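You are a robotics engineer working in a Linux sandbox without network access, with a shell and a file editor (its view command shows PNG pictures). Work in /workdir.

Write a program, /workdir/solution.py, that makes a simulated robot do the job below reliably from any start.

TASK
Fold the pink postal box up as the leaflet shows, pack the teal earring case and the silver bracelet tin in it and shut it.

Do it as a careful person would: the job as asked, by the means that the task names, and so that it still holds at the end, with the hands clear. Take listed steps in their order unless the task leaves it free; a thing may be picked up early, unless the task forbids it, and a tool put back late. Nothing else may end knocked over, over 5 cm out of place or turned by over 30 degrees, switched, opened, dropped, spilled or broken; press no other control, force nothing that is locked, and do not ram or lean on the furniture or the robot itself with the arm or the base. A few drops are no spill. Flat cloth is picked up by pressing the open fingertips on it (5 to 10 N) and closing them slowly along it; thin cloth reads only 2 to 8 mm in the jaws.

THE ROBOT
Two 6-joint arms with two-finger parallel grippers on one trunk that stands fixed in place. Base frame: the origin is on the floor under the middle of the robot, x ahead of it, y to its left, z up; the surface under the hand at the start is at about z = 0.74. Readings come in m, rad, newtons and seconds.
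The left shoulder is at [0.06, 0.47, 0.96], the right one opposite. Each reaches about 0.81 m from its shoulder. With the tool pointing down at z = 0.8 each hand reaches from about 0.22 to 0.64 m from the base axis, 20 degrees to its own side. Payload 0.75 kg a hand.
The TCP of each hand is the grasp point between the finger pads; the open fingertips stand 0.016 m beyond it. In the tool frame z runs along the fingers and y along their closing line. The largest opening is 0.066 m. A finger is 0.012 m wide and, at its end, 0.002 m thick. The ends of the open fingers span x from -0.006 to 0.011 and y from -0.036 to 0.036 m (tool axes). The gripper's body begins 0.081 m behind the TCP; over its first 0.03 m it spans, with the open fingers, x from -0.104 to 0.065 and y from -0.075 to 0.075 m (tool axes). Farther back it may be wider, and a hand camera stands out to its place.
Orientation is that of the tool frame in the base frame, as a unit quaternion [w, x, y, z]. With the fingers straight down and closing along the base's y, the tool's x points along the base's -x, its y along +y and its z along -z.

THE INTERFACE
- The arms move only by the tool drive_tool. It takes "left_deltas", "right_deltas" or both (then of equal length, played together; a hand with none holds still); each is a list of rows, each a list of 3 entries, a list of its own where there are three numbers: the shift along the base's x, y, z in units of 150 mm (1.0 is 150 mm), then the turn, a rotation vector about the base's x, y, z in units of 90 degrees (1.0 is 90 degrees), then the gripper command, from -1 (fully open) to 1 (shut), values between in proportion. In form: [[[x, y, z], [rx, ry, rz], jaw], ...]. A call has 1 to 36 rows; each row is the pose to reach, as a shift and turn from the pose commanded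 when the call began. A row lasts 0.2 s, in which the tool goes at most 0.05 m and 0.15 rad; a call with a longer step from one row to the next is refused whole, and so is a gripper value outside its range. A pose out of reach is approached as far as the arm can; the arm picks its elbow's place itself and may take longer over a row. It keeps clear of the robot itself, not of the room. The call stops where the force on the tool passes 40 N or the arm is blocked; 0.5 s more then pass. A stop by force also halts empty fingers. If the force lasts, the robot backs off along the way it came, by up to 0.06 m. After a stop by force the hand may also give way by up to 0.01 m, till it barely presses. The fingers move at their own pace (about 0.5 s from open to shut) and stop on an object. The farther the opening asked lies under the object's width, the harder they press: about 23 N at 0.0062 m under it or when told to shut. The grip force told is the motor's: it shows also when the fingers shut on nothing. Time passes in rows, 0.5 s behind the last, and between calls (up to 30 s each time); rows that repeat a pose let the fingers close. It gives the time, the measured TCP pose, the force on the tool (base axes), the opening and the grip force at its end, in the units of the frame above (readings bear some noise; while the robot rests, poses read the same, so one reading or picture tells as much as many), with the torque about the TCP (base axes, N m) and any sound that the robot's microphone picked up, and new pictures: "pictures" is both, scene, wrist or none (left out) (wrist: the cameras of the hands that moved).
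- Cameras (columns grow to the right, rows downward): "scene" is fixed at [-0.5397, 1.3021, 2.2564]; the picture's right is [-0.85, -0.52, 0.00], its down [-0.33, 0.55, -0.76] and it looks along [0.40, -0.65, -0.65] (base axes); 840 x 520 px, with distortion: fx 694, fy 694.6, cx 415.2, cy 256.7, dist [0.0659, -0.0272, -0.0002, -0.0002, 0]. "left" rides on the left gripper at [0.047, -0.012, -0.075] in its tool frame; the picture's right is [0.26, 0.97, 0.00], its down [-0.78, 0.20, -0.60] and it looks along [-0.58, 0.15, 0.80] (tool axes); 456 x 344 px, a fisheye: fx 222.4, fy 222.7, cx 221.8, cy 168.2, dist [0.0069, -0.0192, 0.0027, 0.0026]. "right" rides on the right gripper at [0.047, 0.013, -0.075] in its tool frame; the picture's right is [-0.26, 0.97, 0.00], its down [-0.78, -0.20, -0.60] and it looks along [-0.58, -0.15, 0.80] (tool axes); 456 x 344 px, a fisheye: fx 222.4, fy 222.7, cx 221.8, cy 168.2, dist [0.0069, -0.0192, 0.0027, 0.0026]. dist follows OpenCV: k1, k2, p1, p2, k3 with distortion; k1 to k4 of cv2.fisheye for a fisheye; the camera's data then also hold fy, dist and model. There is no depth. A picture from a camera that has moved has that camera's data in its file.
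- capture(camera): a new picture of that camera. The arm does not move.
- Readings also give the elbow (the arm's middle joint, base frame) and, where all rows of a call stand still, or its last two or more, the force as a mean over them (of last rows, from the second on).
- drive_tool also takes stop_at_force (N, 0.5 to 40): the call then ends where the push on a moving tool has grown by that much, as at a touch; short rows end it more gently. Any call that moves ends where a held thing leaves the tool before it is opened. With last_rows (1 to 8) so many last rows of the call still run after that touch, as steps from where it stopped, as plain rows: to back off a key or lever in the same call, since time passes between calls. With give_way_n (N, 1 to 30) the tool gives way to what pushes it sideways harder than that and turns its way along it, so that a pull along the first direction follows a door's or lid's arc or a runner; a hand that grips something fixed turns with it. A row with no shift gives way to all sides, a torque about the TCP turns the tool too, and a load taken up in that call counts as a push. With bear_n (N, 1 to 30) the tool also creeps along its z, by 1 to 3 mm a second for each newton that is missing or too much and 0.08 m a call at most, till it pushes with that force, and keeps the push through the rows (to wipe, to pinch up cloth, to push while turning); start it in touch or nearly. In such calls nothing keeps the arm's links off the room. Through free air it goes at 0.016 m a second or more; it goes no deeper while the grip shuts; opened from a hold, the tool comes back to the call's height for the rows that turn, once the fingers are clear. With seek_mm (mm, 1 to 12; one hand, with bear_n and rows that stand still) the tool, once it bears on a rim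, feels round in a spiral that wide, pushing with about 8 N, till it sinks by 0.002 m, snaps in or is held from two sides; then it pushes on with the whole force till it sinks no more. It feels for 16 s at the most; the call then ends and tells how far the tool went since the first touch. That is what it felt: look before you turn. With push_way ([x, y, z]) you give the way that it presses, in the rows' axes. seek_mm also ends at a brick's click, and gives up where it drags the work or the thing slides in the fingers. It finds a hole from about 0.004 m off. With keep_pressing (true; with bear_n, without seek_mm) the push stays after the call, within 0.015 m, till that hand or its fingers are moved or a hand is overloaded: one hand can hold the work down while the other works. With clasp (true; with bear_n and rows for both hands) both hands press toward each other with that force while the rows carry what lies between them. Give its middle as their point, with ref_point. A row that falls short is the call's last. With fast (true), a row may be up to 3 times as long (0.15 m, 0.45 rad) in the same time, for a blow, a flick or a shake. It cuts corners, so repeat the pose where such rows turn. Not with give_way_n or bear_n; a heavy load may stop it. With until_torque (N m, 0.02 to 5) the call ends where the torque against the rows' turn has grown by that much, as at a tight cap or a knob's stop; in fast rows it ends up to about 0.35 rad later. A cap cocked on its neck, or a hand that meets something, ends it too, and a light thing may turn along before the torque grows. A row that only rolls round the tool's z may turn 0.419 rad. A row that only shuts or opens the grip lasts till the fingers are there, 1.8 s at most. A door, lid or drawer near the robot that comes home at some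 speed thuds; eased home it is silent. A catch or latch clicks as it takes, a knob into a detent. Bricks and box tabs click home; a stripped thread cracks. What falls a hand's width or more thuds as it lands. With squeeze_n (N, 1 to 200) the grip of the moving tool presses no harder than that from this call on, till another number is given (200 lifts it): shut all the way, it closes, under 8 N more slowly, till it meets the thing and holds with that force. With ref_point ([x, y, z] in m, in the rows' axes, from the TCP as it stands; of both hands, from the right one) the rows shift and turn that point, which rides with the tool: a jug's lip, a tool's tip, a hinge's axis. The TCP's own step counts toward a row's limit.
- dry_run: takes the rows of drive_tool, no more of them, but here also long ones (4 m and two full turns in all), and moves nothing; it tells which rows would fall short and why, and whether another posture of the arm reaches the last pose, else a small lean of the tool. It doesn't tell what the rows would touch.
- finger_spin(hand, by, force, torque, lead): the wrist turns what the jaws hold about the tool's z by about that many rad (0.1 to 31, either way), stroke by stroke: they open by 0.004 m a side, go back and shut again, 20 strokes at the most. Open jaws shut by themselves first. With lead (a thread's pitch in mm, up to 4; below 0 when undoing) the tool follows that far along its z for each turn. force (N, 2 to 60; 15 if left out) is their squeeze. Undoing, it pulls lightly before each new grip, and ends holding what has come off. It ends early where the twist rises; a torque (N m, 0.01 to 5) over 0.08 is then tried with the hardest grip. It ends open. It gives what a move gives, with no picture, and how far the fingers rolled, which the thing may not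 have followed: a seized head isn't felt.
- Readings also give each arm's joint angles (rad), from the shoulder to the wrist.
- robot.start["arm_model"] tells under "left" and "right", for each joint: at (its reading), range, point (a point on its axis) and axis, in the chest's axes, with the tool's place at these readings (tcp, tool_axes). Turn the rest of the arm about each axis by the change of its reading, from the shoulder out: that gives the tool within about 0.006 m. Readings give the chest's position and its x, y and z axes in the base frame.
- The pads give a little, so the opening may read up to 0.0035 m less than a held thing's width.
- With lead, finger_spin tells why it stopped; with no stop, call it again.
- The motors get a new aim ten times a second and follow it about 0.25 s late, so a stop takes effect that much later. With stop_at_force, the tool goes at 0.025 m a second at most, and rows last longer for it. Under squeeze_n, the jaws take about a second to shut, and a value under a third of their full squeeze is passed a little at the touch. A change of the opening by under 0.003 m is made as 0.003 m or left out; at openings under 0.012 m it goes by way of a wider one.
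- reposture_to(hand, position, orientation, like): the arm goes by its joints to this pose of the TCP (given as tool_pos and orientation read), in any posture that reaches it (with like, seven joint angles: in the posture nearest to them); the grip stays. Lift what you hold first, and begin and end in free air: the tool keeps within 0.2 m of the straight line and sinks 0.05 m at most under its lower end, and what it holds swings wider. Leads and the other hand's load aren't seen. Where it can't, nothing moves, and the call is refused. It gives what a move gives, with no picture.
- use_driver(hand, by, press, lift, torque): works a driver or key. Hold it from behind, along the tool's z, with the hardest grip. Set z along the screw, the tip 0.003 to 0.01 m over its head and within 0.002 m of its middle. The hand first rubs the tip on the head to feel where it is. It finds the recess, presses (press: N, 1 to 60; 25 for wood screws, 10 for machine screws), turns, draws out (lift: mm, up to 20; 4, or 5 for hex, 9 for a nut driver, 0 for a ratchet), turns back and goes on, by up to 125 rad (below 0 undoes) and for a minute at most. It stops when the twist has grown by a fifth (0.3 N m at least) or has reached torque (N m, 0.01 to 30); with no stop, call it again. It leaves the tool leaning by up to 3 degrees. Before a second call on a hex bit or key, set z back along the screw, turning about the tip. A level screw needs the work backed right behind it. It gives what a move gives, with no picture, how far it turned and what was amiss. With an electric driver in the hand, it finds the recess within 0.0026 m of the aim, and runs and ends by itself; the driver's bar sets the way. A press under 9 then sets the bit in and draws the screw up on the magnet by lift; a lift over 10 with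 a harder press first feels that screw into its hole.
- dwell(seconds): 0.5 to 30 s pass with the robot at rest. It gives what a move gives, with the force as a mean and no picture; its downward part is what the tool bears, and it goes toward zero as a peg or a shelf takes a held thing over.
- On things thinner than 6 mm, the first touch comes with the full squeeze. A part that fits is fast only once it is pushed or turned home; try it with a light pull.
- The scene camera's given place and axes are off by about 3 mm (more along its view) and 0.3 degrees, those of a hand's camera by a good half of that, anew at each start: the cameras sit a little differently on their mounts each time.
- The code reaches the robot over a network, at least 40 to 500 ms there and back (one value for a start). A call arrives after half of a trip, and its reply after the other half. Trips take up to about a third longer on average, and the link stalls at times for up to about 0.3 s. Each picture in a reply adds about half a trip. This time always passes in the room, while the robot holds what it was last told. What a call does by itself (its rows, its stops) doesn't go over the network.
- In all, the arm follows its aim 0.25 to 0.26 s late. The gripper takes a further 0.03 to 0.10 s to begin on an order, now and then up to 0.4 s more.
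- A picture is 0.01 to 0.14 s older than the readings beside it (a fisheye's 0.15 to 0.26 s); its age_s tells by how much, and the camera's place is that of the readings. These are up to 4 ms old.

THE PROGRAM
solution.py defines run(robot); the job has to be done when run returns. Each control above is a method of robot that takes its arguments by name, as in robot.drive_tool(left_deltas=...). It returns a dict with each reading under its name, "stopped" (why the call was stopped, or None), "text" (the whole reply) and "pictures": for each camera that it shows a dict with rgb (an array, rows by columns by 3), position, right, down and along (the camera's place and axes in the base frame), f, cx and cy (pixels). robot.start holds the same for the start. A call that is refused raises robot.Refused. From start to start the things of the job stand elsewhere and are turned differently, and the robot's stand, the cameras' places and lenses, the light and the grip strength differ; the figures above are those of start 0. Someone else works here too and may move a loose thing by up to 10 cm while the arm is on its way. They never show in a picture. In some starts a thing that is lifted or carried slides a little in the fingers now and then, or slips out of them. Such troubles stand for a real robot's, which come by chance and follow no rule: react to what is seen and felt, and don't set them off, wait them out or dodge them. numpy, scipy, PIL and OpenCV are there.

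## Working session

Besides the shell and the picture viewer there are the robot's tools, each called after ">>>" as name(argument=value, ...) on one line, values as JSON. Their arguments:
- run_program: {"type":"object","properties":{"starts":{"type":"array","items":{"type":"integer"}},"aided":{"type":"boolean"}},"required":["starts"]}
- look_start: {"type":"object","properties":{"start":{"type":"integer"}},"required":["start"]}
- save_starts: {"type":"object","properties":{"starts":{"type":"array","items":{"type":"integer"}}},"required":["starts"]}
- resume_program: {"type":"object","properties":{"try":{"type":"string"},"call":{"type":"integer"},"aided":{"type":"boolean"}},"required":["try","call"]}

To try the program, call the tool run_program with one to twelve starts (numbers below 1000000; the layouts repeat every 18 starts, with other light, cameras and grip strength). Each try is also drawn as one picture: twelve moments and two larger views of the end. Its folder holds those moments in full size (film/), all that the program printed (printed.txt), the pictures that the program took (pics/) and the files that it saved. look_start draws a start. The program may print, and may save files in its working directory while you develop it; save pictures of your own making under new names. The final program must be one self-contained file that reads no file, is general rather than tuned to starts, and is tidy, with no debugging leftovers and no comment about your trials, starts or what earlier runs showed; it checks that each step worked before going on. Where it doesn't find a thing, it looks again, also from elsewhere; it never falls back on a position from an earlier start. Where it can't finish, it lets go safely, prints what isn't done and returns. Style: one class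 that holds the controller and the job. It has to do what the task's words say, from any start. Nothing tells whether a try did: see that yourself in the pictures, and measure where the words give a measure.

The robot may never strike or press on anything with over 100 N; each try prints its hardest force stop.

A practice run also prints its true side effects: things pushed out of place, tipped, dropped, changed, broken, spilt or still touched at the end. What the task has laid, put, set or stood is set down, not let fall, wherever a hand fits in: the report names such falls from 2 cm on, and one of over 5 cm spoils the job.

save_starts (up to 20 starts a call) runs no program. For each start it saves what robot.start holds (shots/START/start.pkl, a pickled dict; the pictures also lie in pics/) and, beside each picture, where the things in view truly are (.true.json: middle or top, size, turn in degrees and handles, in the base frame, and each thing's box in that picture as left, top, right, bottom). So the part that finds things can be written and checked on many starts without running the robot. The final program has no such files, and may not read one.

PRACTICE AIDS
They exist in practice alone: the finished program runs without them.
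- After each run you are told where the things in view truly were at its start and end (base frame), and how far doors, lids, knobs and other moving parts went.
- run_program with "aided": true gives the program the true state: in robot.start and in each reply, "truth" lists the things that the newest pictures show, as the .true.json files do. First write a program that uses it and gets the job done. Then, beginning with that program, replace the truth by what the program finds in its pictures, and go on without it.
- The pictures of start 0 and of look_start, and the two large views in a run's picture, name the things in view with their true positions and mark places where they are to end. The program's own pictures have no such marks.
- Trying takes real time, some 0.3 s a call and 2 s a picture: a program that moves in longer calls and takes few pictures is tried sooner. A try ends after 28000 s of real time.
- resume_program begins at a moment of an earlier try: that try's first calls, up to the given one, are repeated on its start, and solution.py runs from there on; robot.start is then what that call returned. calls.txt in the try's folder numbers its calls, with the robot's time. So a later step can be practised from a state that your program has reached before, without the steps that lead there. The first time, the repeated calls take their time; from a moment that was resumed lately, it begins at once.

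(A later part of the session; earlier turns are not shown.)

```bash
cd /workdir; cat src/a_head.py src/a_view.py src/a_wmatch.py
```

```text
"""Fold the pink postal box, pack the earring case and the bracelet tin, and shut it.

Box frame: origin under the middle of the floor, x along the long side, y toward the lid, z up.
"""
import re
from collections import namedtuple
from contextlib import suppress
from functools import partial
from itertools import product
from operator import attrgetter

import cv2
import numpy as np
from scipy.optimize import least_squares
from scipy.spatial import ConvexHull
from scipy.spatial.transform import Rotation

MM = 1e-3
EX, EY, EZ = np.eye(3)
TABLE = .74
CARD = 2.9 * MM
LEAFLET, LEAFLET_LEAN = (.42, .297), np.radians(27)
DESK, PAD = (.8, 1.2), (.1, .18, .008)
PLATFORM = np.array([-1, -.62, .785]), np.array([.18, .62, .835])       # the robot's, that the arms stand on
ARM_FOOT = np.array([-.1, -.1, -.13]), np.array([.1, .1, .04])             # from the shoulder
ITEM_WIDTH, ITEM_HEIGHT = .056, .018
BERTH = .03                                                                # from the box's middle to a packed item's

HANDS = ('left', 'right')
OTHER = {'left': 'right', 'right': 'left'}
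SIDE = {'left': -1, 'right': 1}
JOINTS = [0, 1, 3, 4, 5, 6]
UPPER, BEND, FORE, HAND = .3059, .1959, .3001, .1997
TIP, OPEN = .016, .066
TIP_MIDDLE = np.array([4.5 * MM, 0, TIP])
STIFF = np.array([100, 265, 227, 35, 45, 20.])       # N m / rad
BAND = np.array([4.5, 13, 9.3, 3, 3, 4.5]) * 1e-3    # rad that friction lets a joint trail
PARK = np.array([.2, -.37, 1.88, 0, 1.63, .2])
CALIB_DOUBT = np.r_[[.02] * 3, [.04] * 3, .02, .02, [.002] * 3, [.005] * 3, [.0012] * 3, [.003] * 3]
DOWN = np.diag([-1., 1, -1])

# The hand as balls: x, y, z, radius (mm, tool frame) and the finger that each rides on.
BALLS = np.array(
    [(x, s * y, z, r, s) for s in (1, -1) for x, y, z, r in (
        (4.5, 2, 10, 4), (0, 4, -3, 5), (9, 4, -3, 5), (-6, 9, -20, 8), (13, 9, -20, 8),
        (-12, 13, -38, 10), (17, 13, -38, 10), (-16, 15, -57, 12), (19, 15, -57, 12))]
    + [(x, y, -94, 21, 0) for x in (-17, 9) for y in (-56, -28, 0, 28, 56)]
    + [(53, 0, -85, 21, 0), (-85, 0, -120, 33, 0), (-48, 0, -128, 20, 0),
       (-3, 0, -132, 38, 0), (0, 0, -168, 38, 0), (0, 0, -200, 44, 0)], float) * [MM, MM, MM, MM, 1]

RAIL = np.array([(x, y, -81) for x in (-38, 30) for y in (-75, 75)]) * MM      # corners of the fingers' rail

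# Corners of a finger (tool frame, y from its pad).
FINGER = np.array([(x, y, z) for z, xs, thick in ((16, (-1, 10), 2), (-57, (-22, 24), 25), (-75, (-22, 24), 40))
                   for x in xs for y in (0, thick)]) * MM

# Panels of the blank (mm): parent, a point of the crease, the way out from it, and the outline.
PANELS = {
    'floor': (None, (0, -61.5), (0, 1), [(-86.5, -61.5), (86.5, -61.5), (86.5, 61.5), (-86.5, 61.5)]),
    'front': ('floor', (0, -61.5), (0, -1), [(86.5, -61.5), (-86.5, -61.5), (-86.5, -119.4), (86.5, -119.4)]),
    'top': ('front', (0, -119.4), (0, -1), [(83.5, -119.4), (-83.5, -119.4), (-83.5, -126.3), (83.5, -126.3)]),
    'inner': ('top', (0, -126.3), (0, -1), [(83.5, -126.3), (-83.5, -126.3), (-82, -182.5), (82, -182.5)]),
    'back': ('floor', (0, 61.5), (0, 1), [(-86.5, 61.5), (86.5, 61.5), (86.5, 119.5), (-86.5, 119.5)]),
    'lid': ('back', (0, 119.5), (0, 1), [(-82.3, 119.5), (82.3, 119.5), (82.3, 232.8), (-82.3, 232.8)]),
    'flap': ('lid', (0, 232.8), (0, 1), [(-78, 232.8), (78, 232.8), (66, 283), (-66, 283)]),
    **{name + mark: (parent + mark * (parent == 'side'), (s * x, y), (s * u, v), [(s * a, b) for a, b in outline][::s])
       for s, mark in ((1, '+'), (-1, '-')) for name, parent, (x, y), (u, v), outline in (
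           ('side', 'floor', (86.5, 0), (1, 0), [(86.5, -58.2), (144.5, -58.2), (144.5, 58.2), (86.5, 58.2)]),
           ('front ear', 'side', (116, -58.2), (0, -1), [(143, -58.2), (89, -58.2), (89, -117), (134, -117), (143, -103)]),
           ('back ear', 'side', (116, 58.2), (0, 1), [(89, 58.2), (143, 58.2), (143, 103), (134, 117), (89, 117)]),
           ('wing', 'lid', (82.3, 176.5), (1, 0),
            [(82.3, 125), (86, 126), (100, 134), (115, 151), (126, 174), (131, 195), (131, 210), (82.3, 229)]))}}
FLOOR_BACK = [(x, y, (y - 25) ** 2 / 400) for x in (-20, 0, 20) for y in (15, 25, 35)]
WALL_TOP = [(x, -56.5, 0) for x in (-65, -45, 45, 65)]
ROLLED = dict.fromkeys(('front', 'top', 'inner', 'side+', 'side-', 'front ear+', 'front ear-'), 89.6)


Fit = namedtuple('Fit', 'box angles cameras score share count info misfits')
Task = namedtuple('Task', 'paths costs widths picks hands coupling presses sweep', defaults=[HANDS, None, False, ()])
Load = namedtuple('Load', 'hand name source grip')
Plan = namedtuple('Plan', 'cost hand path others')
SCORE = attrgetter('score')


class Stuck(Exception):
    """The job cannot go on."""


def unit(v):
    return np.asarray(v, float) / np.linalg.norm(v, axis=-1, keepdims=True)


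def rot(v):
    v = np.asarray(v, float)
    return cv2.Rodrigues(v)[0] if v.ndim == 1 else Rotation.from_rotvec(v).as_matrix()


def turn(axis, degrees):
    return rot(np.multiply.outer(np.radians(degrees), axis))


def pose(p=(0, 0, 0), R=np.eye(3)):
    T = np.zeros(np.broadcast_shapes(np.shape(p)[:-1], np.shape(R)[:-2]) + (4, 4))
    T[..., :3, :3], T[..., :3, 3], T[..., 3, 3] = R, p, 1
    return T


def inv(T):
    return pose(-T[:3, :3].T @ T[:3, 3], T[:3, :3].T)


def apply(T, P):
    origin = T[..., :3, 3] if np.ndim(P) == 1 else T[..., None, :3, 3]
    return np.asarray(P) @ np.swapaxes(T[..., :3, :3], -1, -2) + origin


def nudge(x):
    return pose(x[:3], rot(x[3:]))


def gap(A, B):
    return np.r_[A[:3, 3] - B[:3, 3], Rotation.from_matrix(A[:3, :3] @ B[:3, :3].T).as_rotvec()]


def shifted(T, d):
    return pose(T[:3, 3] + d[:3], rot(d[3:]) @ T[:3, :3])


def raised(T, height):
    return pose(T[..., :3, 3] + EZ * height, T[..., :3, :3])


def heading(T):
    return np.arctan2(T[1, 0], T[0, 0])


def slid(T, steps=np.zeros(3)):
    """The pose laid flat on the table and moved by steps of x, y and yaw."""
    return pose(steps * [1, 1, 0] + [*T[:2, 3], TABLE], rot((steps[..., 2:] + heading(T)) * EZ))


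def by_tip(P, R, y=0.):
    """Tool pose that has the lower corner of the fingertip at tool y on the point P."""
    x = (4.5 - 5.5 * np.tanh(8 * R[..., 2, 0])) * MM
    return pose(P - R[..., 0] * x[..., None] - R[..., 1] * np.asarray(y)[..., None] - R[..., 2] * TIP, R)


def crease(name):
    """Frame of a panel in the flat blank: x out from its crease, y along it."""
    _, point, out, _ = PANELS[name]
    u = np.r_[out, 0.]
    return pose(np.r_[np.array(point) * MM, CARD / 2], np.column_stack([u, np.cross(EZ, u), EZ]))


NAMES = list(PANELS)
CREASES = {name: crease(name) for name in PANELS}
OUTLINES = {name: apply(inv(CREASES[name]), np.c_[np.array(p[3]) * MM, np.zeros(len(p[3]))])[:, :2]
            for name, p in PANELS.items()}
LINKS = {name: inv(CREASES[p[0]]) @ CREASES[name] for name, p in PANELS.items() if p[0]}


def panel_frames(angles):
    """Frames of all panels in the box frame, for fold angles in degrees."""
    frames = {'floor': CREASES['floor']}
    for name, link in LINKS.items():
        frames[name] = frames[PANELS[name][0]] @ link @ pose(R=rot(-EY * np.radians(angles.get(name, 0))))
    return frames


def box_distance(P, low, high):
    """Signed distance from points to a block that is square to the axes."""
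    d = np.maximum(low - P, P - high)
    return np.sqrt((np.maximum(d, 0) ** 2).sum(-1)) + np.minimum(d.max(-1), 0)


def hand_balls(T, width):
    return apply(T, BALLS[:, :3] + np.multiply.outer(np.asarray(width) / 2, BALLS[:, 4:] * EY))


def card_clearance(P, r, angles):
    """Least distance of balls (box frame) from the table and the panels that stand up."""
    d = P[..., 2] - CARD
    for name, frame in panel_frames(angles).items():
        if frame[2, 2] < .999 or frame[2, 3] > CARD:
            low, high = np.r_[OUTLINES[name].min(0), -CARD / 2], np.r_[OUTLINES[name].max(0), CARD / 2]
            d = np.minimum(d, box_distance(apply(inv(frame), P), low, high))
    return (d - r).min(-1)


def apart(A, ra, B, rb):
    """Least distances between each of the sets of balls A and each of B."""
    flat, ra, out = np.float32(B).reshape(-1, 3), np.float32(ra)[:, None], []
    for a in np.float32(A):
        d2 = (a * a).sum(1)[:, None] + (flat * flat).sum(1) - 2 * a @ flat.T
        out.append(((np.sqrt(np.maximum(d2, 0)) - ra).min(0).reshape(len(B), -1) - rb).min(1))
    return np.array(out)


class Stroke:
    """The family of hand poses that work across one crease; 'pick' narrows it down to one."""

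    def __init__(self, frame, stations, ramps, leans=range(-45, 46, 15)):
        self.frame, self.pick, self.offset, self.ramp, self.width = frame, slice(None), np.zeros(2), 0., OPEN / MM
        self.grid = np.array(list(product(stations, ramps, leans, (1, -1))), float)
        station, ramp, lean, _ = self.grid.T
        self.costs = ((ramp - ramps[0]) / 12) ** 2 + (lean / 45) ** 2 + ((station - np.mean(stations)) / 80) ** 2

    @property
    def y(self):
        return self.grid[self.pick, 3] * self.width * MM / 2

    def at(self, out, up, ramp=None, width=None, push=(0, 0), finger=1, depth=0.):
        """Way with the tip of the outer (1) or inner (-1) finger at a place, in mm from the crease."""
        (place, own, lean, flip), width = self.grid[self.pick].T, self.width if width is None else width
        R = turn(EY, own + (self.ramp if ramp is None else ramp)) @ turn(EZ, -90 * flip) @ DOWN @ turn(EY, -lean * flip)
        P = np.stack(np.broadcast_arrays(out + self.offset[0], place, up + self.offset[1]), -1) + depth * R[..., 2]
        T = self.frame @ by_tip(P * MM, R, finger * flip * width * MM / 2)
        return T, width * MM, self.frame[:3, :3] @ (push[0], 0, push[1])

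    def arc(self, angle, radius, inward=0., along=0., lower=0.):
        """Way on a circle round the crease, with a push toward the crease and along the circle."""
        c, s = np.cos(np.radians(angle)), np.sin(np.radians(angle))
        return self.at(radius * c, radius * s - lower, push=(-inward * c - along * s, -inward * s + along * c))


def camera_pose(pic):
    u, _, v = np.linalg.svd(np.column_stack([pic['right'], pic['down'], pic['along']]))
    return pose(pic['position'], u @ v)


def rims(step=.006):
    """Points along the panels' rims: panel's number, place, outward direction, and the crease's number (0: cut)."""
    rows = []
    for k, name in enumerate(NAMES):
        joined = [k] + [j for j, child in enumerate(NAMES) if PANELS[child][0] == name]
        for a, b in zip(OUTLINES[name], np.roll(OUTLINES[name], -1, 0)):
            middle = apply(CREASES[name], np.r_[(a + b) / 2, 0])
            on = [j for j in joined if j and abs(apply(inv(CREASES[NAMES[j]]), middle)[0]) < 1e-4]
            n, out = int(np.linalg.norm(b - a) / step), unit(b - a)[::-1] * [1, -1]
            rows += [(k, *(a + (b - a) * (i + .5) / n), 0, *out, 0, max(on, default=0)) for i in range(n)]
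    rows = np.array(rows)
    return rows[:, 0].astype(int), rows[:, 1:4], rows[:, 4:7], rows[:, 7].astype(int)


def fences(outline):
    """The half planes of a convex outline, padded to eight."""
    out = unit(np.roll(outline, -1, 0) - outline)[:, ::-1] * [1, -1]
    return np.resize(np.c_[out, -(out * outline).sum(1)], (8, 3))


def lineage(name):
    return {name} | lineage(PANELS[name][0]) if name else set()


RIM_PANEL, RIM_POINT, RIM_OUT, RIM_CREASE = rims()
FENCES = np.array([fences(OUTLINES[name]) for name in NAMES])
MOVED_BY = np.array([[crease in lineage(name) for crease in NAMES[1:]] for name in NAMES])
FINE_OUTLINES = [np.c_[np.linspace(o, np.roll(o, -1, 0), 4, False, axis=1).reshape(-1, 2), np.zeros(4 * len(o))]
                 for o in OUTLINES.values()]


def box_frames(box, angles):
    return box @ np.array(list(panel_frames(angles).values()))


def outline_points(angles):
    return np.concatenate([apply(f, o) for f, o in zip(panel_frames(angles).values(), FINE_OUTLINES)])[::2]


def first_hit(frames, eye, P, margin=0.):
    """For rays from the eye through points: the first panel met (-1: none), and how far beyond the point."""
    R, origin = frames[:, :3, :3], frames[:, :3, 3]
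    e, d = np.einsum('kij,ki->kj', R, eye - origin), unit(P - eye) @ R
    t = (np.sign(e[:, 2:]) * CARD / 2 - e[:, 2:]) / (d[..., 2] + 1e-12)
    at = e[:, None, :2] + t[..., None] * d[..., :2]
    inside = (at @ np.swapaxes(FENCES[..., :2], 1, 2) + FENCES[:, None, :, 2]).max(-1) < margin
    t = np.where(inside & (t > 0), t, np.inf)
    return np.where(np.isfinite(t.min(0)), t.argmin(0), -1), t.min(0) - np.linalg.norm(P - eye, axis=1)


class View:
    """A wrist picture, the pose of its camera, the arm's posture, and what the colours tell."""

    def __init__(self, pic, T, hand, q):
        self.pic, self.T, self.hand, self.q = pic, T, hand, q
        rgb = cv2.GaussianBlur(pic['rgb'].astype(np.float32), (0, 0), .7)
        level = rgb.mean(-1)
        self.red, self.blue = ((rgb[..., k] - rgb[..., 1]) / (level + 20) for k in (0, 2))
        self.pink, self.light = self.blue + .6 * self.red, np.log(level + 10)
        self.wood = np.clip((-.12 - self.blue + .15 * self.red) / .06, 0, 1)
        full = rgb / np.maximum(np.percentile(rgb, 99.5, (0, 1)), 160)       # 1 where a colour is blown out
        self.glare = np.clip((full[..., 0] - .87) / .04, 0, 1)
        self.card = np.clip((self.pink - .025) / .05, -1, 1)
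        self.card[(self.card < 0) & (self.glare > 0) & (self.blue > -.11)] = 0
        self.teal = np.clip(-self.red / .15 - 1, 0, 1)
        self.pale = np.log((rgb.min(-1) + 10) / (np.percentile(rgb.min(-1), 65) + 10))
        self.white = np.exp(-(self.blue / .15) ** 2 - (self.red / .2) ** 2) * np.clip(self.pale / .2, 0, 1)
        self.dark = (level < .4 * np.percentile(level, 80)) & (self.red < .25)
        self.hidden = np.zeros(level.shape, np.uint8)
        blank = cv2.erode(np.uint8((full.min(-1) > .93) & (np.abs(self.red) < .08)), np.ones((11, 11)))
        self.cover = cv2.dilate(cv2.erode(np.uint8(self.dark), np.ones((5, 5))), np.ones((9, 9))) | blank

    def edginess(self):
        slope = sum(k * np.hypot(*np.gradient(cv2.GaussianBlur(a, (0, 0), 1))) for a, k in ((self.light, 8), (self.blue, 25)))
        return np.tanh(slope) * (self.cover == 0)

    def project(self, P, T=None):
        T = self.T if T is None else T
        Q, k = (np.asarray(P) - T[:3, 3]) @ T[:3, :3], self.pic['dist']
        r = np.hypot(Q[..., 0], Q[..., 1]) + 1e-12
        a = np.arctan2(r, Q[..., 2])
        b = np.minimum(a * a, 2)
        s = a * (1 + b * (k[0] + b * (k[1] + b * (k[2] + b * k[3])))) / r
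        return Q[..., :2] * s[..., None] * (self.pic['f'], self.pic['fy']) + (self.pic['cx'], self.pic['cy'])

    @staticmethod
    def read(image, uv, outside=0.):
        flat = np.float32(uv).reshape(-1, 2)
        grid = np.resize(flat, (len(flat) // 4096 + 1, min(len(flat), 4096), 2))
        out = cv2.remap(np.float32(image), grid, None, cv2.INTER_LINEAR, borderValue=[outside] * 4)
        return out.reshape((-1,) + image.shape[2:])[:len(flat)].reshape(uv.shape[:-1] + image.shape[2:])

    def fill(self, image, P, T=None, value=1):
        cv2.fillPoly(image, [np.int32(self.project(P, T) * 8)], value, shift=3)

    def hide_robot(self, fingers, P, r):
        """Leave out the own fingers, the balls that stand for the rest of the robot, and the black corners."""
        for finger in fingers:
            cv2.fillConvexPoly(self.hidden, cv2.convexHull(np.int32(self.project(finger))), 1)
        for uv, size in zip(self.project(P), self.pic['f'] * (r + .004) / np.linalg.norm(P - self.T[:3, 3], axis=1)):
            cv2.circle(self.hidden, (int(uv[0]), int(uv[1])), int(1.1 * size), 1, -1)
        v, u = np.indices(self.hidden.shape)
        corners = np.hypot(u - self.pic['cx'], v - self.pic['cy']) > self.pic['f']
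        self.hidden = cv2.dilate(self.hidden | corners, np.ones((7, 7)))
        self.cover |= self.hidden

    def overlap(self, frames, T):
        """Pink minus other pixels within the box's outline."""
        mask = np.zeros_like(self.hidden)
        for frame, outline in zip(frames, FINE_OUTLINES):
            self.fill(mask, apply(frame, outline), T)
        return self.card[mask > self.cover].sum()

    def edges(self, frames, T):
        """The edges that show from T: rim numbers, points, pixels, normals in the picture, and which end the pink."""
        eye, R = T[:3, 3], frames[RIM_PANEL, :3, :3]
        P = (R @ RIM_POINT[..., None])[..., 0] + frames[RIM_PANEL, :3, 3]
        out, ray = (R @ RIM_OUT[..., None])[..., 0], unit(P - eye)
        face = -np.sign((ray * R[..., 2]).sum(1))[:, None] * R[..., 2]
        P = P + face * CARD / 2
        across = unit(np.cross(np.cross(out, face), ray))
        across *= np.sign((across * out).sum(1))[:, None]
        pixel = np.linalg.norm(P - eye, axis=1) / self.pic['f']
        own, _ = first_hit(frames, eye, P - out * .002)
        beyond, depth = first_hit(frames, eye, P + across * (2 * pixel + CARD)[:, None], .001)
        parallel = np.abs((frames[beyond, :3, 2] * face).sum(1)) > .9
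        level = parallel & (np.abs(((P - frames[beyond, :3, 3]) * face).sum(1)) < .004) & (beyond >= 0)
        band = (RIM_CREASE == 0) & (-(ray * out).sum(1) * CARD > 1.5 * pixel)
        uv = self.project(P, T)
        covered = sum(self.read(self.cover, self.project(P + across * k * pixel[:, None], T), 1) for k in (-2.5, 2.5))
        i = np.flatnonzero((own == RIM_PANEL) & (-(ray * face).sum(1) > .1) & ~level & ((beyond < 0) | band | ~parallel)
                           & ((depth > -.01) | (RIM_CREASE > 0)) & (covered == 0))
        along = unit(self.project(P[i] + np.cross(out[i], face[i]) * 1e-4, T) - uv[i])[:, ::-1] * [1, -1]
        normal = along * np.sign(((self.project(P[i] + across[i] * 1e-4, T) - uv[i]) * along).sum(1))[:, None]
        return i, P[i], uv[i], normal, ((beyond < 0) | band)[i]

    def slopes(self, frames, T):
        """The edges that show, and how far they shift with the box's x, y, yaw and angles and the camera's pose."""
        i, P, uv, normal, ends = self.edges(frames, T)
        g = np.stack([((self.project(P + 1e-5 * e, T) - uv) * normal).sum(1) for e in np.eye(3)], 1) / 1e-5
        middle = apply(frames[0], inv(CREASES['floor'])[:3, 3])
        bends = -(np.cross(P[:, None] - frames[1:, :3, 3], g[:, None]) * frames[1:, :3, 1]).sum(2)
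        by_box = np.c_[g[:, :2], np.cross(P - middle, g)[:, 2], bends * MOVED_BY[RIM_PANEL[i]]]
        return RIM_PANEL[i], uv, normal, ends, by_box, -np.c_[g, np.cross(P - T[:3, 3], g)]

    def steps(self, uv, normal, ends, reach):
        """How well the picture shows each edge at offsets along its normal."""
        offsets = np.arange(-reach - 1.5, reach + 1.6, .5)
        at = uv[:, None, None] + normal[:, None, None] * offsets[:, None, None] \
            + (normal[:, ::-1] * [1, -1])[:, None, None] * np.arange(-3, 4, 1.5)[:, None]
        seen = self.read(np.dstack([self.pink, self.light, 1. - self.cover, self.glare]), at).mean(2)
        inner, outer = (seen[:, :-6] + seen[:, 1:-5]) / 2, (seen[:, 6:] + seen[:, 5:-1]) / 2
        drop = (inner[..., 0] - outer[..., 0]) / .12 * np.clip((inner[..., 0] + .02 + .1 * inner[..., 3]) / .05, 0, 1)
        shade = np.abs(inner[..., 1] - outer[..., 1]) / .25 * (np.minimum(inner[..., 0], outer[..., 0]) > .02)
        return offsets[3:-3], np.where(ends[:, None], drop, shade) * (np.minimum(inner[..., 2], outer[..., 2]) > .99)


def fit_box(views, box, angles, doubt, rounds=7):
    """Fit the box's edges to views. 'doubt' holds how far x, y, yaw, each angle and each camera may be off (m, rad)."""
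    n, start = len(NAMES) + 2, np.radians([angles[name] for name in NAMES[1:]])
    x = np.zeros(len(doubt))
    for k in range(rounds + 1):
        B = slid(box, x[:3])
        bent = dict(zip(NAMES[1:], np.degrees(start + x[3:n])))
        frames, cameras = box_frames(B, bent), [shifted(v.T, d) for v, d in zip(views, x[n:].reshape(-1, 6))]
        rows = []
        for j, (view, T) in enumerate(zip(views, cameras)):
            panel, uv, normal, ends, by_box, by_camera = view.slopes(frames, T)
            if not len(uv):
                continue
            J = np.zeros((len(uv), len(x)))
            J[:, :n], J[:, n + 6 * j:n + 6 * j + 6] = by_box, by_camera
            width = np.clip(np.linalg.norm(J * doubt, axis=1), 2, 16) * .6 ** k + 1
            offsets, strength = view.steps(uv, normal, ends, np.ceil(2.2 * width.max()))
            peak = (strength[:, 1:-1] >= strength[:, :-2]) & (strength[:, 1:-1] > strength[:, 2:])
            merit = peak * np.tanh(strength[:, 1:-1]) * np.exp(-.5 * (offsets[1:-1] / width[:, None] / 1.3) ** 2)
            best = merit.argmax(1) + 1
            a, b, c = (strength[np.arange(len(uv)), best + d] for d in (-1, 0, 1))
            found = (merit.max(1) > .05) & (b > .35)
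            rows.append((J, offsets[best] + np.clip((a - c) / (a - 2 * b + c - 1e-9), -1, 1) / 4,
                         found * np.minimum(b, 1) * np.where(ends, 1, .4), width, ends, panel))
        if not rows:
            return Fit(box, angles, cameras, -np.inf, 0., 0, np.diag(doubt ** -2.), [])
        J, error, weight, width, ends, panel = map(np.concatenate, zip(*rows))
        step = np.zeros(len(x))
        for scale in (1.5, .7, .5, .5):
            w = weight / (1 + ((error - J @ step) / (scale * width)) ** 2) / (1.5 * width) ** 2
            info = (J.T * w) @ J + np.diag(doubt ** -2.)
            step = np.linalg.solve(info, (J.T * w) @ error - x / doubt ** 2)
        x += step
    hit = (weight > 0) & (np.abs(error) < 1.5)
    score = sum(v.overlap(frames, T) for v, T in zip(views, cameras)) / 30 + (hit - np.where(ends, .6, .4)).sum()
    misfits = [name for k, name in enumerate(NAMES) if (.55 - hit[ends & (panel == k)]).sum() > 3]
    return Fit(B, bent, cameras, score, hit[ends].sum() / max(ends.sum(), 1), hit.sum(), info, misfits)


def oblong(x, y, a, b, z=0.):
    return np.array([(x + u * a / 2, y + v * b / 2, z) for u, v in ((-1, -1), (1, -1), (1, 1), (-1, 1))])


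# The things to be packed, from above: the yaws to try, and qualities of the pixels with the pieces that have them.
CIRCLE = turn(EZ, np.arange(0, 360, 15))[..., 0]
ITEMS = {
    'earring case': (np.arange(0, 90, 2), [
        (lambda view: view.teal, [oblong(x, y, .023, .023) for x, y in product((-.0155, .0155), repeat=2)])]),
    'bracelet tin': ([0], [
        (lambda view: 1.5 * view.pale + .6 * view.white - view.teal, [CIRCLE * ITEM_WIDTH / 2]),
        (lambda view: 4 * np.maximum(view.red, 0), [oblong(x, y, .004, .004) for x, y, _ in CIRCLE * .019])])}


def match(views, layers, middle, span, yaws, cell, rim, eye=100 * EZ):
    """Find a shape from above. A layer is a quality of the pixels, a height, and the convex pieces that have that
    quality; they are seen from 'eye', which is given from the shape. Returns the pose and the contrast to the rim."""
    radius = max(np.hypot(*piece[:, :2].T).max() + piece[:, 2].max() for *_, pieces in layers for piece in pieces)
    size = int((radius + rim) / cell) + 1
    axes = [m + np.arange(-(s // cell) - size, s // cell + size + 1) * cell for m, s in zip(middle, np.resize(span, 2))]
    grid, maps = np.stack(np.meshgrid(*axes, [0.], indexing='ij'), -1)[:, :, 0], []
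    for quality, height, _ in layers:
        seen = sum(view.read(np.dstack([quality(view), np.ones_like(view.red)]) * (1 - view.hidden[..., None]),
                             view.project(grid + EZ * height)) for view in views)
        maps.append(seen[..., 0] / (seen[..., 1] + .2))
    disc, best = cv2.getStructuringElement(cv2.MORPH_ELLIPSE, (2 * int(rim / cell) + 1,) * 2), (-np.inf,)
    for yaw in yaws:
        score = 0
        for image, (*_, pieces) in zip(maps, layers):
            inside = np.zeros((2 * size + 1,) * 2, np.uint8)
            for piece in pieces:
                P = piece @ rot(EZ * yaw).T
                P = eye[:2] + (P[:, :2] - eye[:2]) * eye[2] / np.maximum(eye[2] - P[:, 2:], .4 * eye[2])
                cv2.fillConvexPoly(inside, cv2.convexHull(np.int32((P[:, ::-1] / cell + size) * 16)), 1, shift=4)
            ring = cv2.dilate(inside, disc) - inside
            template = np.float32(inside / max(inside.sum(), 1) - ring / max(ring.sum(), 1))
            score = score + cv2.matchTemplate(image, template, cv2.TM_CCORR)
        i, j = np.unravel_index(score.argmax(), score.shape)
        if score[i, j] > best[0]:
            best = score[i, j], pose(grid[i + size, j + size] + EZ * TABLE, rot(EZ * yaw))
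    return best[1], best[0] / len(layers)
```

```bash
cd /workdir; cat src/b_arm.py src/c_plan.py
```

```text
class BoxPacker:
    def __init__(self, robot):
        self.robot, self.now = robot, robot.start
        chest, model = np.array(self.now['chest position']), robot.start['arm_model']
        self.shoulder = {h: chest + model[h]['point'][1] for h in HANDS}
        self.limits = np.array(model['right']['range'])[JOINTS]
        self.bounds = np.maximum(self.limits[:, 0] + .02, [-9, -9, BEND + .3, -9, .15, -9]), self.limits[:, 1] - .02
        self.mount = {h: inv(self.reading(h)) @ camera_pose(self.now['pictures'][h]) for h in HANDS}
        self.cmd = {h: self.reading(h) for h in HANDS}       # pose last sent to the robot
        self.aim = {h: self.joints(h) for h in HANDS}        # joint angles that it was meant to give
        self.width = {h: OPEN for h in HANDS}
        self.push = {h: np.zeros(3) for h in HANDS}
        self.bias = {h: np.zeros(6) for h in HANDS}
        self.lag = {h: np.zeros(6) for h in HANDS}
        self.calib = {h: np.zeros(20) for h in HANDS}        # joint offsets, sag, arm's foot, camera's seat
        self.held = {h: False for h in HANDS}                # whether a hand holds the box down
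        self.load, self.clicks = None, 0
        self.sightings, self.lens, self.blocks, self.desk, self.pad = [], {}, {}, None, None
        self.items, self.packed = {}, {}                     # poses in the base frame; in the box frame once packed
        self.box, self.angles = pose(), {name: 0. for name in LINKS}
        self.loose = {}                                      # creases worked since they were seen: least and most angle
        self.former = dict(self.angles)                      # the angles before the step in hand
        self.locked = {}                                     # creases that the tabs hold, and their angles
        self.peaks = {}                                      # how far creases were bent over
        self.mishaps = {h: [] for h in HANDS}                # poses (box frame) in which the step in hand went wrong

    # ---------------------------------------------------------------- kinematics

    def call(self, name, **args):
        try:
            reply = getattr(self.robot, name)(**args)
        except self.robot.Refused as refusal:
            raise Stuck(f'refused: {refusal}') from None
        if 'left_tool_pos' in reply:
            self.now = reply
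        self.clicks += sum(line.count('click') for line in reply['text'].splitlines() if 'heard' in line)
        return reply

    def reading(self, h):
        q = self.now[h + '_orientation']
        return pose(self.now[h + '_tool_pos'], Rotation.from_quat([*q[1:], q[0]]).as_matrix())

    def joints(self, h):
        return np.array(self.now[h + '_joint angles'])[JOINTS]

    def fk(self, h, q):
        s = SIDE[h]
        Rz = rot(EZ * s * q[0])
        a, b = q[1] + BEND, q[1] + q[2]
        wrist = Rz @ [UPPER * np.sin(a) + FORE * np.sin(b), 0, UPPER * np.cos(a) + FORE * np.cos(b)]
        R = Rz @ rot(EY * b) @ rot(EZ * s * q[3]) @ rot(EY * q[4]) @ rot(EZ * s * q[5])
        return pose(self.shoulder[h] + wrist + HAND * R[:, 2], R)

    def ik(self, h, T):
        """Joint angles for an array of poses; the elbow stops at straight where they are too far."""
        w = T[..., :3, 3] - HAND * T[..., :3, 2] - self.shoulder[h]
        c = np.clip(((w * w).sum(-1) - UPPER ** 2 - FORE ** 2) / (2 * UPPER * FORE), -1, 1)
        elbow = np.arccos(c)
        a = np.arctan2(np.hypot(w[..., 0], w[..., 1]), w[..., 2]) - np.arctan2(FORE * np.sin(elbow), UPPER + FORE * c)
        yaw = np.arctan2(w[..., 1], w[..., 0])
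        cy, sy, cb, sb = np.cos(yaw), np.sin(yaw), np.cos(a + elbow), np.sin(a + elbow)
        forearm = np.stack([cy * cb, sy * cb, -sb, -sy, cy, 0 * cy, cy * sb, sy * sb, cb], -1)
        W = forearm.reshape(yaw.shape + (3, 3)) @ T[..., :3, :3]
        s = SIDE[h]
        return np.stack([s * yaw, a - BEND, elbow + BEND, s * np.arctan2(W[..., 1, 2], W[..., 0, 2]),
                         np.arccos(np.clip(W[..., 2, 2], -1, 1)), s * np.arctan2(W[..., 2, 1], -W[..., 2, 0])], -1)

    def jacobian(self, h, q):
        """Motion of the fingertips per joint, a row each."""
        tip = apply(self.fk(h, q), EZ * TIP)
        return np.array([apply(self.fk(h, q + 1e-4 * e), EZ * TIP) - tip for e in np.eye(6)]) / 1e-4

    def true_pose(self, h, q, c=None):
        c = self.calib[h] if c is None else c
        reach = UPPER * np.sin(q[1] + BEND) + FORE * np.sin(q[1] + q[2])
        sag = np.array([0, c[6] * (reach - .5), c[7] * (np.sin(q[1] + q[2]) - .8), 0, 0, 0])
        S = pose(self.shoulder[h])
        return S @ nudge(c[8:14]) @ inv(S) @ self.fk(h, q + c[:6] + sag)

    def tool(self, h):
        """Where the tool truly is now."""
        q = self.joints(h)
        return shifted(self.true_pose(h, q), gap(self.reading(h), self.fk(h, q)))

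    def solve(self, h, T):
        """Joint readings at which the tool truly is at T."""
        q = self.ik(h, T)
        for _ in range(2):
            q = self.ik(h, shifted(T, gap(self.fk(h, q), self.true_pose(h, q))))
        return q

    def nearest(self, h, T, start):
        """The posture for T that follows on another. Near a joint's end or a straight wrist, the orientation gives."""
        def errors(q):
            off = gap(self.true_pose(h, q) @ pose(EZ * TIP), T @ pose(EZ * TIP))
            return np.r_[off / np.repeat([.001, .03], 3), 3 * (q - start)]

        q, (low, high) = self.solve(h, T), self.bounds + np.array([[.06], [-.06]])
        if (np.abs(q - start) < 1.5).all() and (np.clip(q, low, high) == q).all():
            return q
        return least_squares(errors, np.clip(start, low + .01, high - .01), bounds=(low, high), max_nfev=20).x

    @staticmethod
    def sag(q):
        """The command beyond q that bears the arm's weight."""
        b = q[1] + q[2]
        hand = np.sin(b) * np.cos(q[4]) + np.cos(b) * np.sin(q[4]) * np.cos(q[3])
        shoulder = .042 * UPPER * np.sin(q[1] + BEND) + .0135 * np.sin(b) + .004 * hand
        return -np.array([0, shoulder, .0095 * np.sin(b) + .002 * hand, 0, .004 * hand, 0])

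    # ---------------------------------------------------------------- motion

    def rows_for(self, h, steps):
        """Commands that lead through steps of (joints, opening, push) in spite of sag and friction."""
        rows, last = [], self.cmd[h]
        for i, (q, width, push) in enumerate(steps):
            step = q - self.aim[h]
            share = np.clip(np.abs(step) / .002, 0, 1)
            self.lag[h] = self.lag[h] * (1 - share) + share * np.sign(step) * BAND
            resting = i == len(steps) - 1 and i > 1 and steps[i - 2][0] is q
            load = self.jacobian(h, q) @ push / STIFF if push.any() else 0
            T = self.fk(h, np.clip(q + self.lag[h] * (not resting) + self.sag(q) + self.bias[h] + load, *self.bounds))
            d = gap(T, last)
            n = int(max(np.linalg.norm(d[:3]) / .049, np.linalg.norm(d[3:]) / .147)) + 1
            rows += [(shifted(last, d * j / n), width) for j in range(1, n + 1)]
            last, self.aim[h], self.push[h] = T, q, push
        return rows

    def send(self, tracks, **options):
        """One call that plays rows of (commanded pose, opening)."""
        for h, rows in tracks.items():
            deltas = [(gap(T, self.cmd[h]), width) for T, width in rows]
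            options[h + '_deltas'] = [[(d[:3] / .15).tolist(), (d[3:] / (np.pi / 2)).tolist(),
                                       float(np.clip(1 - 2 * width / OPEN, -1, 1))] for d, width in deltas]
            self.cmd[h], self.width[h] = rows[-1]
        reply = self.call('drive_tool', **options)
        short = re.search(r'row (\d+):.*short by', reply['text'])
        if reply['stopped']:
            self.cmd = {h: self.reading(h) for h in HANDS}
        elif short:
            self.cmd.update({h: rows[int(short[1]) - 1][0] for h, rows in tracks.items()})
            raise Stuck('the arm fell short')
        return reply

    def play(self, tracks, **options):
        """Drive one or both arms through their steps."""
        tracks = {h: self.rows_for(h, steps) for h, steps in tracks.items()}
        while True:
            n = min(36, max(map(len, tracks.values())))
            before, last = dict(self.cmd), all(len(rows) <= n for rows in tracks.values())
            reply = self.send({h: (rows + rows[-1:] * n)[:n] for h, rows in tracks.items()}, **(options if last else {}))
            stopped = reply['stopped'] or ''
            if 'left the tool' in stopped and not self.load:
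                row = int(re.search(r'row (\d+)', stopped)[1])
                self.command({**{h: T for h, T in before.items() if h not in tracks},
                              **{h: rows[min(row, len(rows)) - 1][0] for h, rows in tracks.items()}})
                tracks = {h: rows[row:] or rows[-1:] for h, rows in tracks.items()}
            elif stopped:
                raise Stuck(stopped)
            elif last:
                return reply
            else:
                tracks = {h: rows[n:] or rows[-1:] for h, rows in tracks.items()}

    def line(self, h, ways, speed):
        """Steps along straight lines through ways of (true pose, opening, push)."""
        steps, q, last = [], self.aim[h], (self.true_pose(h, self.aim[h]), self.width[h], self.push[h])
        for T, width, push in ways:
            d = gap(T, last[0])
            n = int(max(np.linalg.norm(d[:3]) / (speed * .2), np.linalg.norm(d[3:]) / min(.12, speed * 2),
                        abs(width - last[1]) / (speed * .4))) + 1
            for t in np.arange(1, n + 1) / n:
                q = self.nearest(h, shifted(last[0], d * t), q)
                steps.append((q, last[1] + t * (width - last[1]), last[2] + t * (push - last[2])))
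            last = T, width, push
        return steps

    def follow(self, h, ways, speed=.08, rest=2, **options):
        steps = self.line(h, ways, speed)
        return self.play({h: steps + steps[-1:] * rest}, **options)

    def move(self, h, T, speed=.08, width=None, push=(0, 0, 0), **options):
        return self.follow(h, [(T, self.width[h] if width is None else width, np.array(push, float))], speed, **options)

    def swing(self, h, postures, width=None):
        """Steps through postures by the joints; the fingers take their new opening on the way."""
        qs = [self.aim[h]]
        for q in postures:
            q0 = qs[-1]
            n = int((np.abs(q - q0) / [.12, .12, .12, .14, .14, .2]).max()) + 2
            qs += [q0 + (q - q0) * (1 - np.cos(np.pi * i / n)) / 2 for i in range(1, n + 1)]
        steps = [(q, self.width[h] if width is None or i < len(qs) / 3 else width, np.zeros(3)) for i, q in enumerate(qs[1:], 1)]
        return steps + steps[-1:] * 2

    def command(self, poses):
        """Go to both hands' commanded poses by the robot's own means, which makes them known; a stop voids both."""
        for _ in range(6):
            for h, T in poses.items():
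                goal = dict(position=T[:3, 3].tolist(), like=np.insert(self.ik(h, T), 2, 0).tolist(),
                            orientation=np.roll(Rotation.from_matrix(T[:3, :3]).as_quat(), 1).tolist())
                if self.call('reposture_to', hand=h, **goal)['stopped']:
                    self.cmd = {h: self.reading(h) for h in HANDS}
                    break
                self.cmd[h] = T
            else:
                return
        raise Stuck('the arms keep stopping')

    def sync(self, postures):
        for h, q in postures.items():
            self.aim[h], self.lag[h], self.bias[h], self.push[h] = q, np.zeros(6), np.zeros(6), np.zeros(3)
        self.command({h: self.fk(h, q + self.sag(q)) for h, q in postures.items()})

    def settle(self, h, tol=1 * MM, tries=2):
        """In free air: correct what the arm is still off its aim."""
        q = self.aim[h]
        for _ in range(tries):
            if np.linalg.norm(gap(self.fk(h, q), self.reading(h))[:3]) < tol:
                break
            at = self.ik(h, self.reading(h))
            self.bias[h] = np.clip(self.bias[h] + (q - at) * np.abs(self.lag[h] / BAND), -.02, .02)
            self.aim[h] = at
            self.play({h: [(q, self.width[h], np.zeros(3))] * 3})
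        if np.linalg.norm(gap(self.fk(h, q), self.reading(h))[:3]) > 8 * MM:
            raise Stuck('the hand does not get to its place')


    # ---------------------------------------------------------------- planning

    def balls(self, h, T, width):
        """Middles and radii of the balls that stand for hand and forearm at an array of poses."""
        hand, q = hand_balls(T, width), self.ik(h, T)
        yaw, a = SIDE[h] * q[..., 0], q[..., 1] + BEND
        elbow = self.shoulder[h] + UPPER * np.stack([np.cos(yaw) * np.sin(a), np.sin(yaw) * np.sin(a), np.cos(a)], -1)
        wrist = hand[..., -1:, :]
        forearm = wrist + np.array([[.18], [.36], [.55]]) * (elbow[..., None, :] - wrist)
        return np.concatenate([hand, forearm], -2), np.r_[BALLS[:, 3], .04, .04, .04]

    def room_clearance(self, P, r):
        """Least distance of the balls from the robot's platform, the arms' feet and the things that stand about."""
        d = np.minimum(box_distance(P, *PLATFORM), box_distance(np.abs(P) - self.shoulder['left'], *ARM_FOOT)) - .012
        for T, low, high in self.blocks.values():
            d = np.minimum(d, box_distance(apply(inv(T), P), low, high))
        return (d - r).min(-1)

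    def off_desk(self, P):
        """How far points lie outside the desk, as far as that is known."""
        return np.maximum(0, (P[..., :2] @ self.desk[:, :2].T + self.desk[:, 2]).max(-1))

    def posture_cost(self, q):
        """Zero for easy postures; grows toward full stretch, a straight wrist and the joints' ends."""
        room = (np.minimum(q - self.limits[:, 0], self.limits[:, 1] - q) * [1, 2.5, 1, 1, 1, 1]).min(-1)
        return (np.maximum(0, .95 - q[..., 2]) / .3) ** 4 + (np.maximum(0, .7 - q[..., 4]) / .2) ** 4 \
            + (np.maximum(0, .35 - room) / .15) ** 4

    def task(self, paths, costs, widths, states, touching):
        """Of N paths of K poses (box frame), those that keep clear of the card in its K states.
        Balls nearer to the tip than 'touching' may meet it."""
        far, picks = BALLS[:, 2] < TIP - touching, np.arange(len(paths))
        P, card = hand_balls(paths, widths)[..., far, :], np.ones(len(paths))
        costs = costs + (np.maximum(0, .02 - apply(paths, RAIL)[..., 2].min((1, 2))) / .005) ** 2
        for k, state in enumerate(states):
            card = np.minimum(card, card_clearance(P[picks, k % len(widths)], BALLS[far, 3], {**self.angles, **state}))
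            total = costs[picks] + (np.maximum(0, .006 - card) / .005) ** 2
            picks, card, total = (a[total < total.min() + 6] for a in (picks, card, total))
        return Task(paths[picks], total, widths, picks)

    def holds(self, spots, states=({},), height=CARD):
        """Ways to press the shut fingers down on the card at spots (x, y in mm, cost)."""
        grid = np.array(list(product(range(len(spots)), (10, 22, 34, 44, 54), range(0, 360, 20), range(0, 360, 45))))
        spot = np.array(spots, float)[grid[:, 0]]
        R = turn(EZ, grid[:, 2]) @ turn(-EY, grid[:, 1]) @ DOWN @ turn(EZ, grid[:, 3])
        T = by_tip(np.c_[spot[:, :2] * MM, np.full(len(spot), height)], R)
        task = self.task(T[:, None], spot[:, 2] + (grid[:, 1] / 55) ** 2, np.zeros(1), states, .012)
        return task._replace(presses=True)

    def stretch(self, h, box, task):
        """What each path asks of the arm. Pressing beside the desk costs extra, so does card that would
        swing into something, and so do poses that went wrong."""
        T = box @ task.paths
        q = self.ik(h, T)
        cost = task.costs + self.posture_cost(q).max(1) + 100 * (np.abs(np.diff(q, axis=1)) > 2).any((1, 2))
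        if task.presses:
            cost += (self.off_desk(apply(T[:, -1], EZ * TIP)) / .008) ** 2
        if len(task.sweep):
            cost += (max(0, .004 - self.room_clearance(apply(box, task.sweep), 0)) / .005) ** 2
        for U in self.mishaps[h]:
            cost += 2.5 * np.exp(-(((task.paths - U) * [1.6, 1.6, 1.6, 5]) ** 2).sum((2, 3)).min(1))
        return cost

    def ranked(self, h, box, task):
        """The task's paths that suit hand h, best first, and their costs."""
        cost = self.stretch(h, box, task)
        i = np.argsort(cost)[:900]
        room = self.room_clearance(*self.balls(h, box @ task.paths[i], task.widths)).min(1)
        cost = cost[i] + (np.maximum(0, .02 - room) / .01) ** 2
        return i[np.argsort(cost)], np.sort(cost)

    def crowding(self, h, T, widths, g, U, width):
        """Cost of hand h's N paths against hand g's M poses."""
        (A, ra), (B, rb) = self.balls(h, T, widths), self.balls(g, U, width)
        return (np.maximum(0, .035 - apart(A.reshape(len(A), -1, 3), np.tile(ra, A.shape[1]), B, rb)) / .01) ** 2

    def choose(self, box, task, *partners):
        """The best hand and path for a task, with the other hand's paths for its parts in it."""
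        plans = []
        for h in task.hands:
            (top, cost), g, others = (a[:40] for a in self.ranked(h, box, task)), OTHER[h], []
            for partner in partners if cost[0] < 20 else ():
                fair, other = (np.r_[a[:40], a[40:700:6]] for a in self.ranked(g, box, partner))
                T, U = box @ task.paths[top], box @ partner.paths[fair, -1]
                total = other + self.crowding(h, T, task.widths, g, U, partner.widths[-1])
                if partner.coupling is not None:
                    total += partner.coupling[top][:, fair]
                cost, others = cost + total.min(1), others + [fair[total.argmin(1)]]
            i = cost.argmin()
            plans.append(Plan(cost[i], h, top[i], [picks[i] for picks in others]))
        return min(plans)

    def overhang(self, boxes):
        return self.off_desk(apply(boxes, oblong(0, .02, .12, .14))).max(1)

    def places(self):
        """Where the box has room, as steps (x, y, yaw), and what it costs to slide it there."""
        turns = np.radians(np.arange(-96, 97, 12)) if self.handles() else [0.]
        steps = np.array(list(product(np.arange(-.18, .19, .02), np.arange(-.3, .31, .03), turns)))
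        boxes = slid(self.box, steps)
        cost = 1.5 + np.hypot(*steps[:, :2].T) / .2 + np.abs(steps[:, 2]) / 1.2 + (self.overhang(boxes) / .012) ** 2
        fair = cost < 6
        fair[fair] = self.room_clearance(apply(boxes[fair], outline_points(self.angles)), 0) > .015
        return steps[fair], cost[fair]

    def way(self, step):
        """Poses through which the box gets to a step, on a bow if the straight way is blocked."""
        t, rim = np.linspace(0, 1, 9)[:, None], outline_points(self.angles)
        least = min(.015, self.room_clearance(apply(self.box, rim), 0) - .002)
        for bow in [0] + [size * direction for size in (.025, .05) for direction in CIRCLE[::3]]:
            boxes = slid(self.box, t * step + 4 * t * (1 - t) * bow)
            if self.room_clearance(apply(boxes, rim), 0).min() > least and self.overhang(boxes[1:]).max() < .03:
                return boxes
        return None

    def better_place(self, limit, task, partners):
        """The way to a place where the task costs less than the limit, the way counted."""
        few = [t._replace(paths=t.paths[i], costs=t.costs[i]) for t in (task, *partners)
               for i in [np.arange(len(t.costs))[::len(t.costs) // (250 // len(t.widths)) + 1]]]

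        def roughly(costs, step):
            return min(sum(costs(g, slid(self.box, step), t).min() for g, t in zip((h, OTHER[h], OTHER[h]), few)) for h in task.hands)

        steps, toll = self.places()
        guess = toll + [roughly(self.stretch, step) for step in steps]
        ways = {i: self.way(steps[i]) for i in np.argsort(guess)[:300] if guess[i] < limit + .5}
        likely = [i for i, way in ways.items() if way is not None]
        guess = toll[likely] + [roughly(lambda *args: self.ranked(*args)[1], steps[i]) for i in likely]
        excess, best = np.zeros(len(likely)), None
        for _ in range(min(24, len(likely))):
            k = np.argmin(guess + excess)
            if guess[k] + excess[k] > limit + .5:
                break
            i = likely[k]
            cost = toll[i] + self.choose(ways[i][-1], task, *partners).cost
            if cost < limit and self.choose(self.box, self.carrying(ways[i])).cost < 6:
                limit, best = cost, ways[i]
            alike = np.exp(-(((steps[likely] - steps[i]) / [.05, .07, .3]) ** 2).sum(1))
            excess = np.maximum(excess, min(cost - guess[k], 6) * alike)
            excess[k] = np.inf
        return best

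    def arrange(self, task, *partners):
        """Plan a task; first slide the box to where the hands get at it well."""
        plan, fair = self.choose(self.box, task, *partners), max(3, 1 + 2 * len(partners))
        for _ in range(4):
            way = self.better_place(min(plan.cost, 14), task, partners) if plan.cost > fair else None
            if way is None:
                break
            self.slide(way)
            plan = self.choose(self.box, task, *partners)
        self.note('plan', plan)
        if plan.cost > 12:
            raise Stuck('no way for the hands to get at the box')
        return plan

    def route(self, h, goal, width=None):
        """Steps to a posture, round the box and the other arm, and the room that they lack beside that arm."""
        here, widest, g = self.aim[h], max(self.width[h], width or 0), OTHER[h]
        B, rb = self.balls(g, self.true_pose(g, self.aim[g])[None], self.width[g])

        def drawn(q, up, back):
            A = self.true_pose(h, q)
            return self.nearest(h, pose(EZ * up + back * unit((self.shoulder[h] - A[:3, 3]) * [1, 1, 0])) @ A, q)

        best, detours = (np.inf,), [[drawn(here, *d), drawn(goal, *d)] for d in ((.05, .03), (.1, .12), (.16, .05))]
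        for extra, via in enumerate([[], *detours, [drawn(here, .1, .03), PARK, drawn(goal, .1, .03)]]):
            steps = self.swing(h, via + [goal], width)
            qs = np.array([step[0] for step in steps])
            P, r = self.balls(h, np.array([self.true_pose(h, q) for q in qs]), widest)
            card = card_clearance(apply(inv(self.box), P), r, self.angles) - .03 * bool(self.load)
            d = np.array([self.room_clearance(P, r), card, apart(P, r, B, rb)[:, 0] - .01])
            lack = np.minimum(np.minimum(d[:, 0], d[:, -1]), .025) - d.min(1)
            cost = .2 * extra + (max(0, lack.max()) / .008) ** 2 + 10 * (qs[:, 4].min() < .35)
            if cost < best[0]:
                best = cost, steps, lack
            if best[0] < .2 * extra + .2:
                break
        self.note('route', best[0], best[2])
        return best[1], best[2][2]

    def travel(self, h, T, width=None, **options):
        """Go through free air; the other hand makes way unless it is at work."""
        self.let_go(h)
        g, goal, descent = OTHER[h], self.solve(h, T), np.array([[T, raised(T, -.07)]])
        steps, lack = self.route(h, goal, width)
        crowding = self.crowding(h, descent, self.width[h], g, self.tool(g)[None], self.width[g])[0, 0]
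        if not self.push[g].any() and (lack > .012 or crowding > .3):
            self.park(g)
            steps, lack = self.route(h, goal, width)
        if lack > .035:
            raise Stuck('the other arm is in the way')
        return self.play({h: steps}, **options)

    def park(self, h):
        self.let_go(h)
        if np.abs(self.aim[h] - PARK).max() > .1:
            self.play({h: self.route(h, PARK)[0]})

    def let_go(self, h):
        if self.held[h]:
            self.held[h] = False
            T = self.true_pose(h, self.aim[h])
            self.follow(h, [(raised(T, up), 0., np.zeros(3)) for up in (.002, .012, .08)], rest=0)

    def hold(self, h, U, force):
        """Press the box on the table with the shut fingers, at a pose in the box frame."""
        self.travel(h, raised(self.box @ U, .08), 0., pictures='wrist')
        self.look(h)
        T = self.box @ U
        self.move(h, raised(T, .008))
        self.settle(h, 2 * MM)
        self.follow(h, [(T, 0., np.zeros(3))] * 2 + [(T, 0., -force * EZ)], .03, 3)
        self.held[h] = True
```

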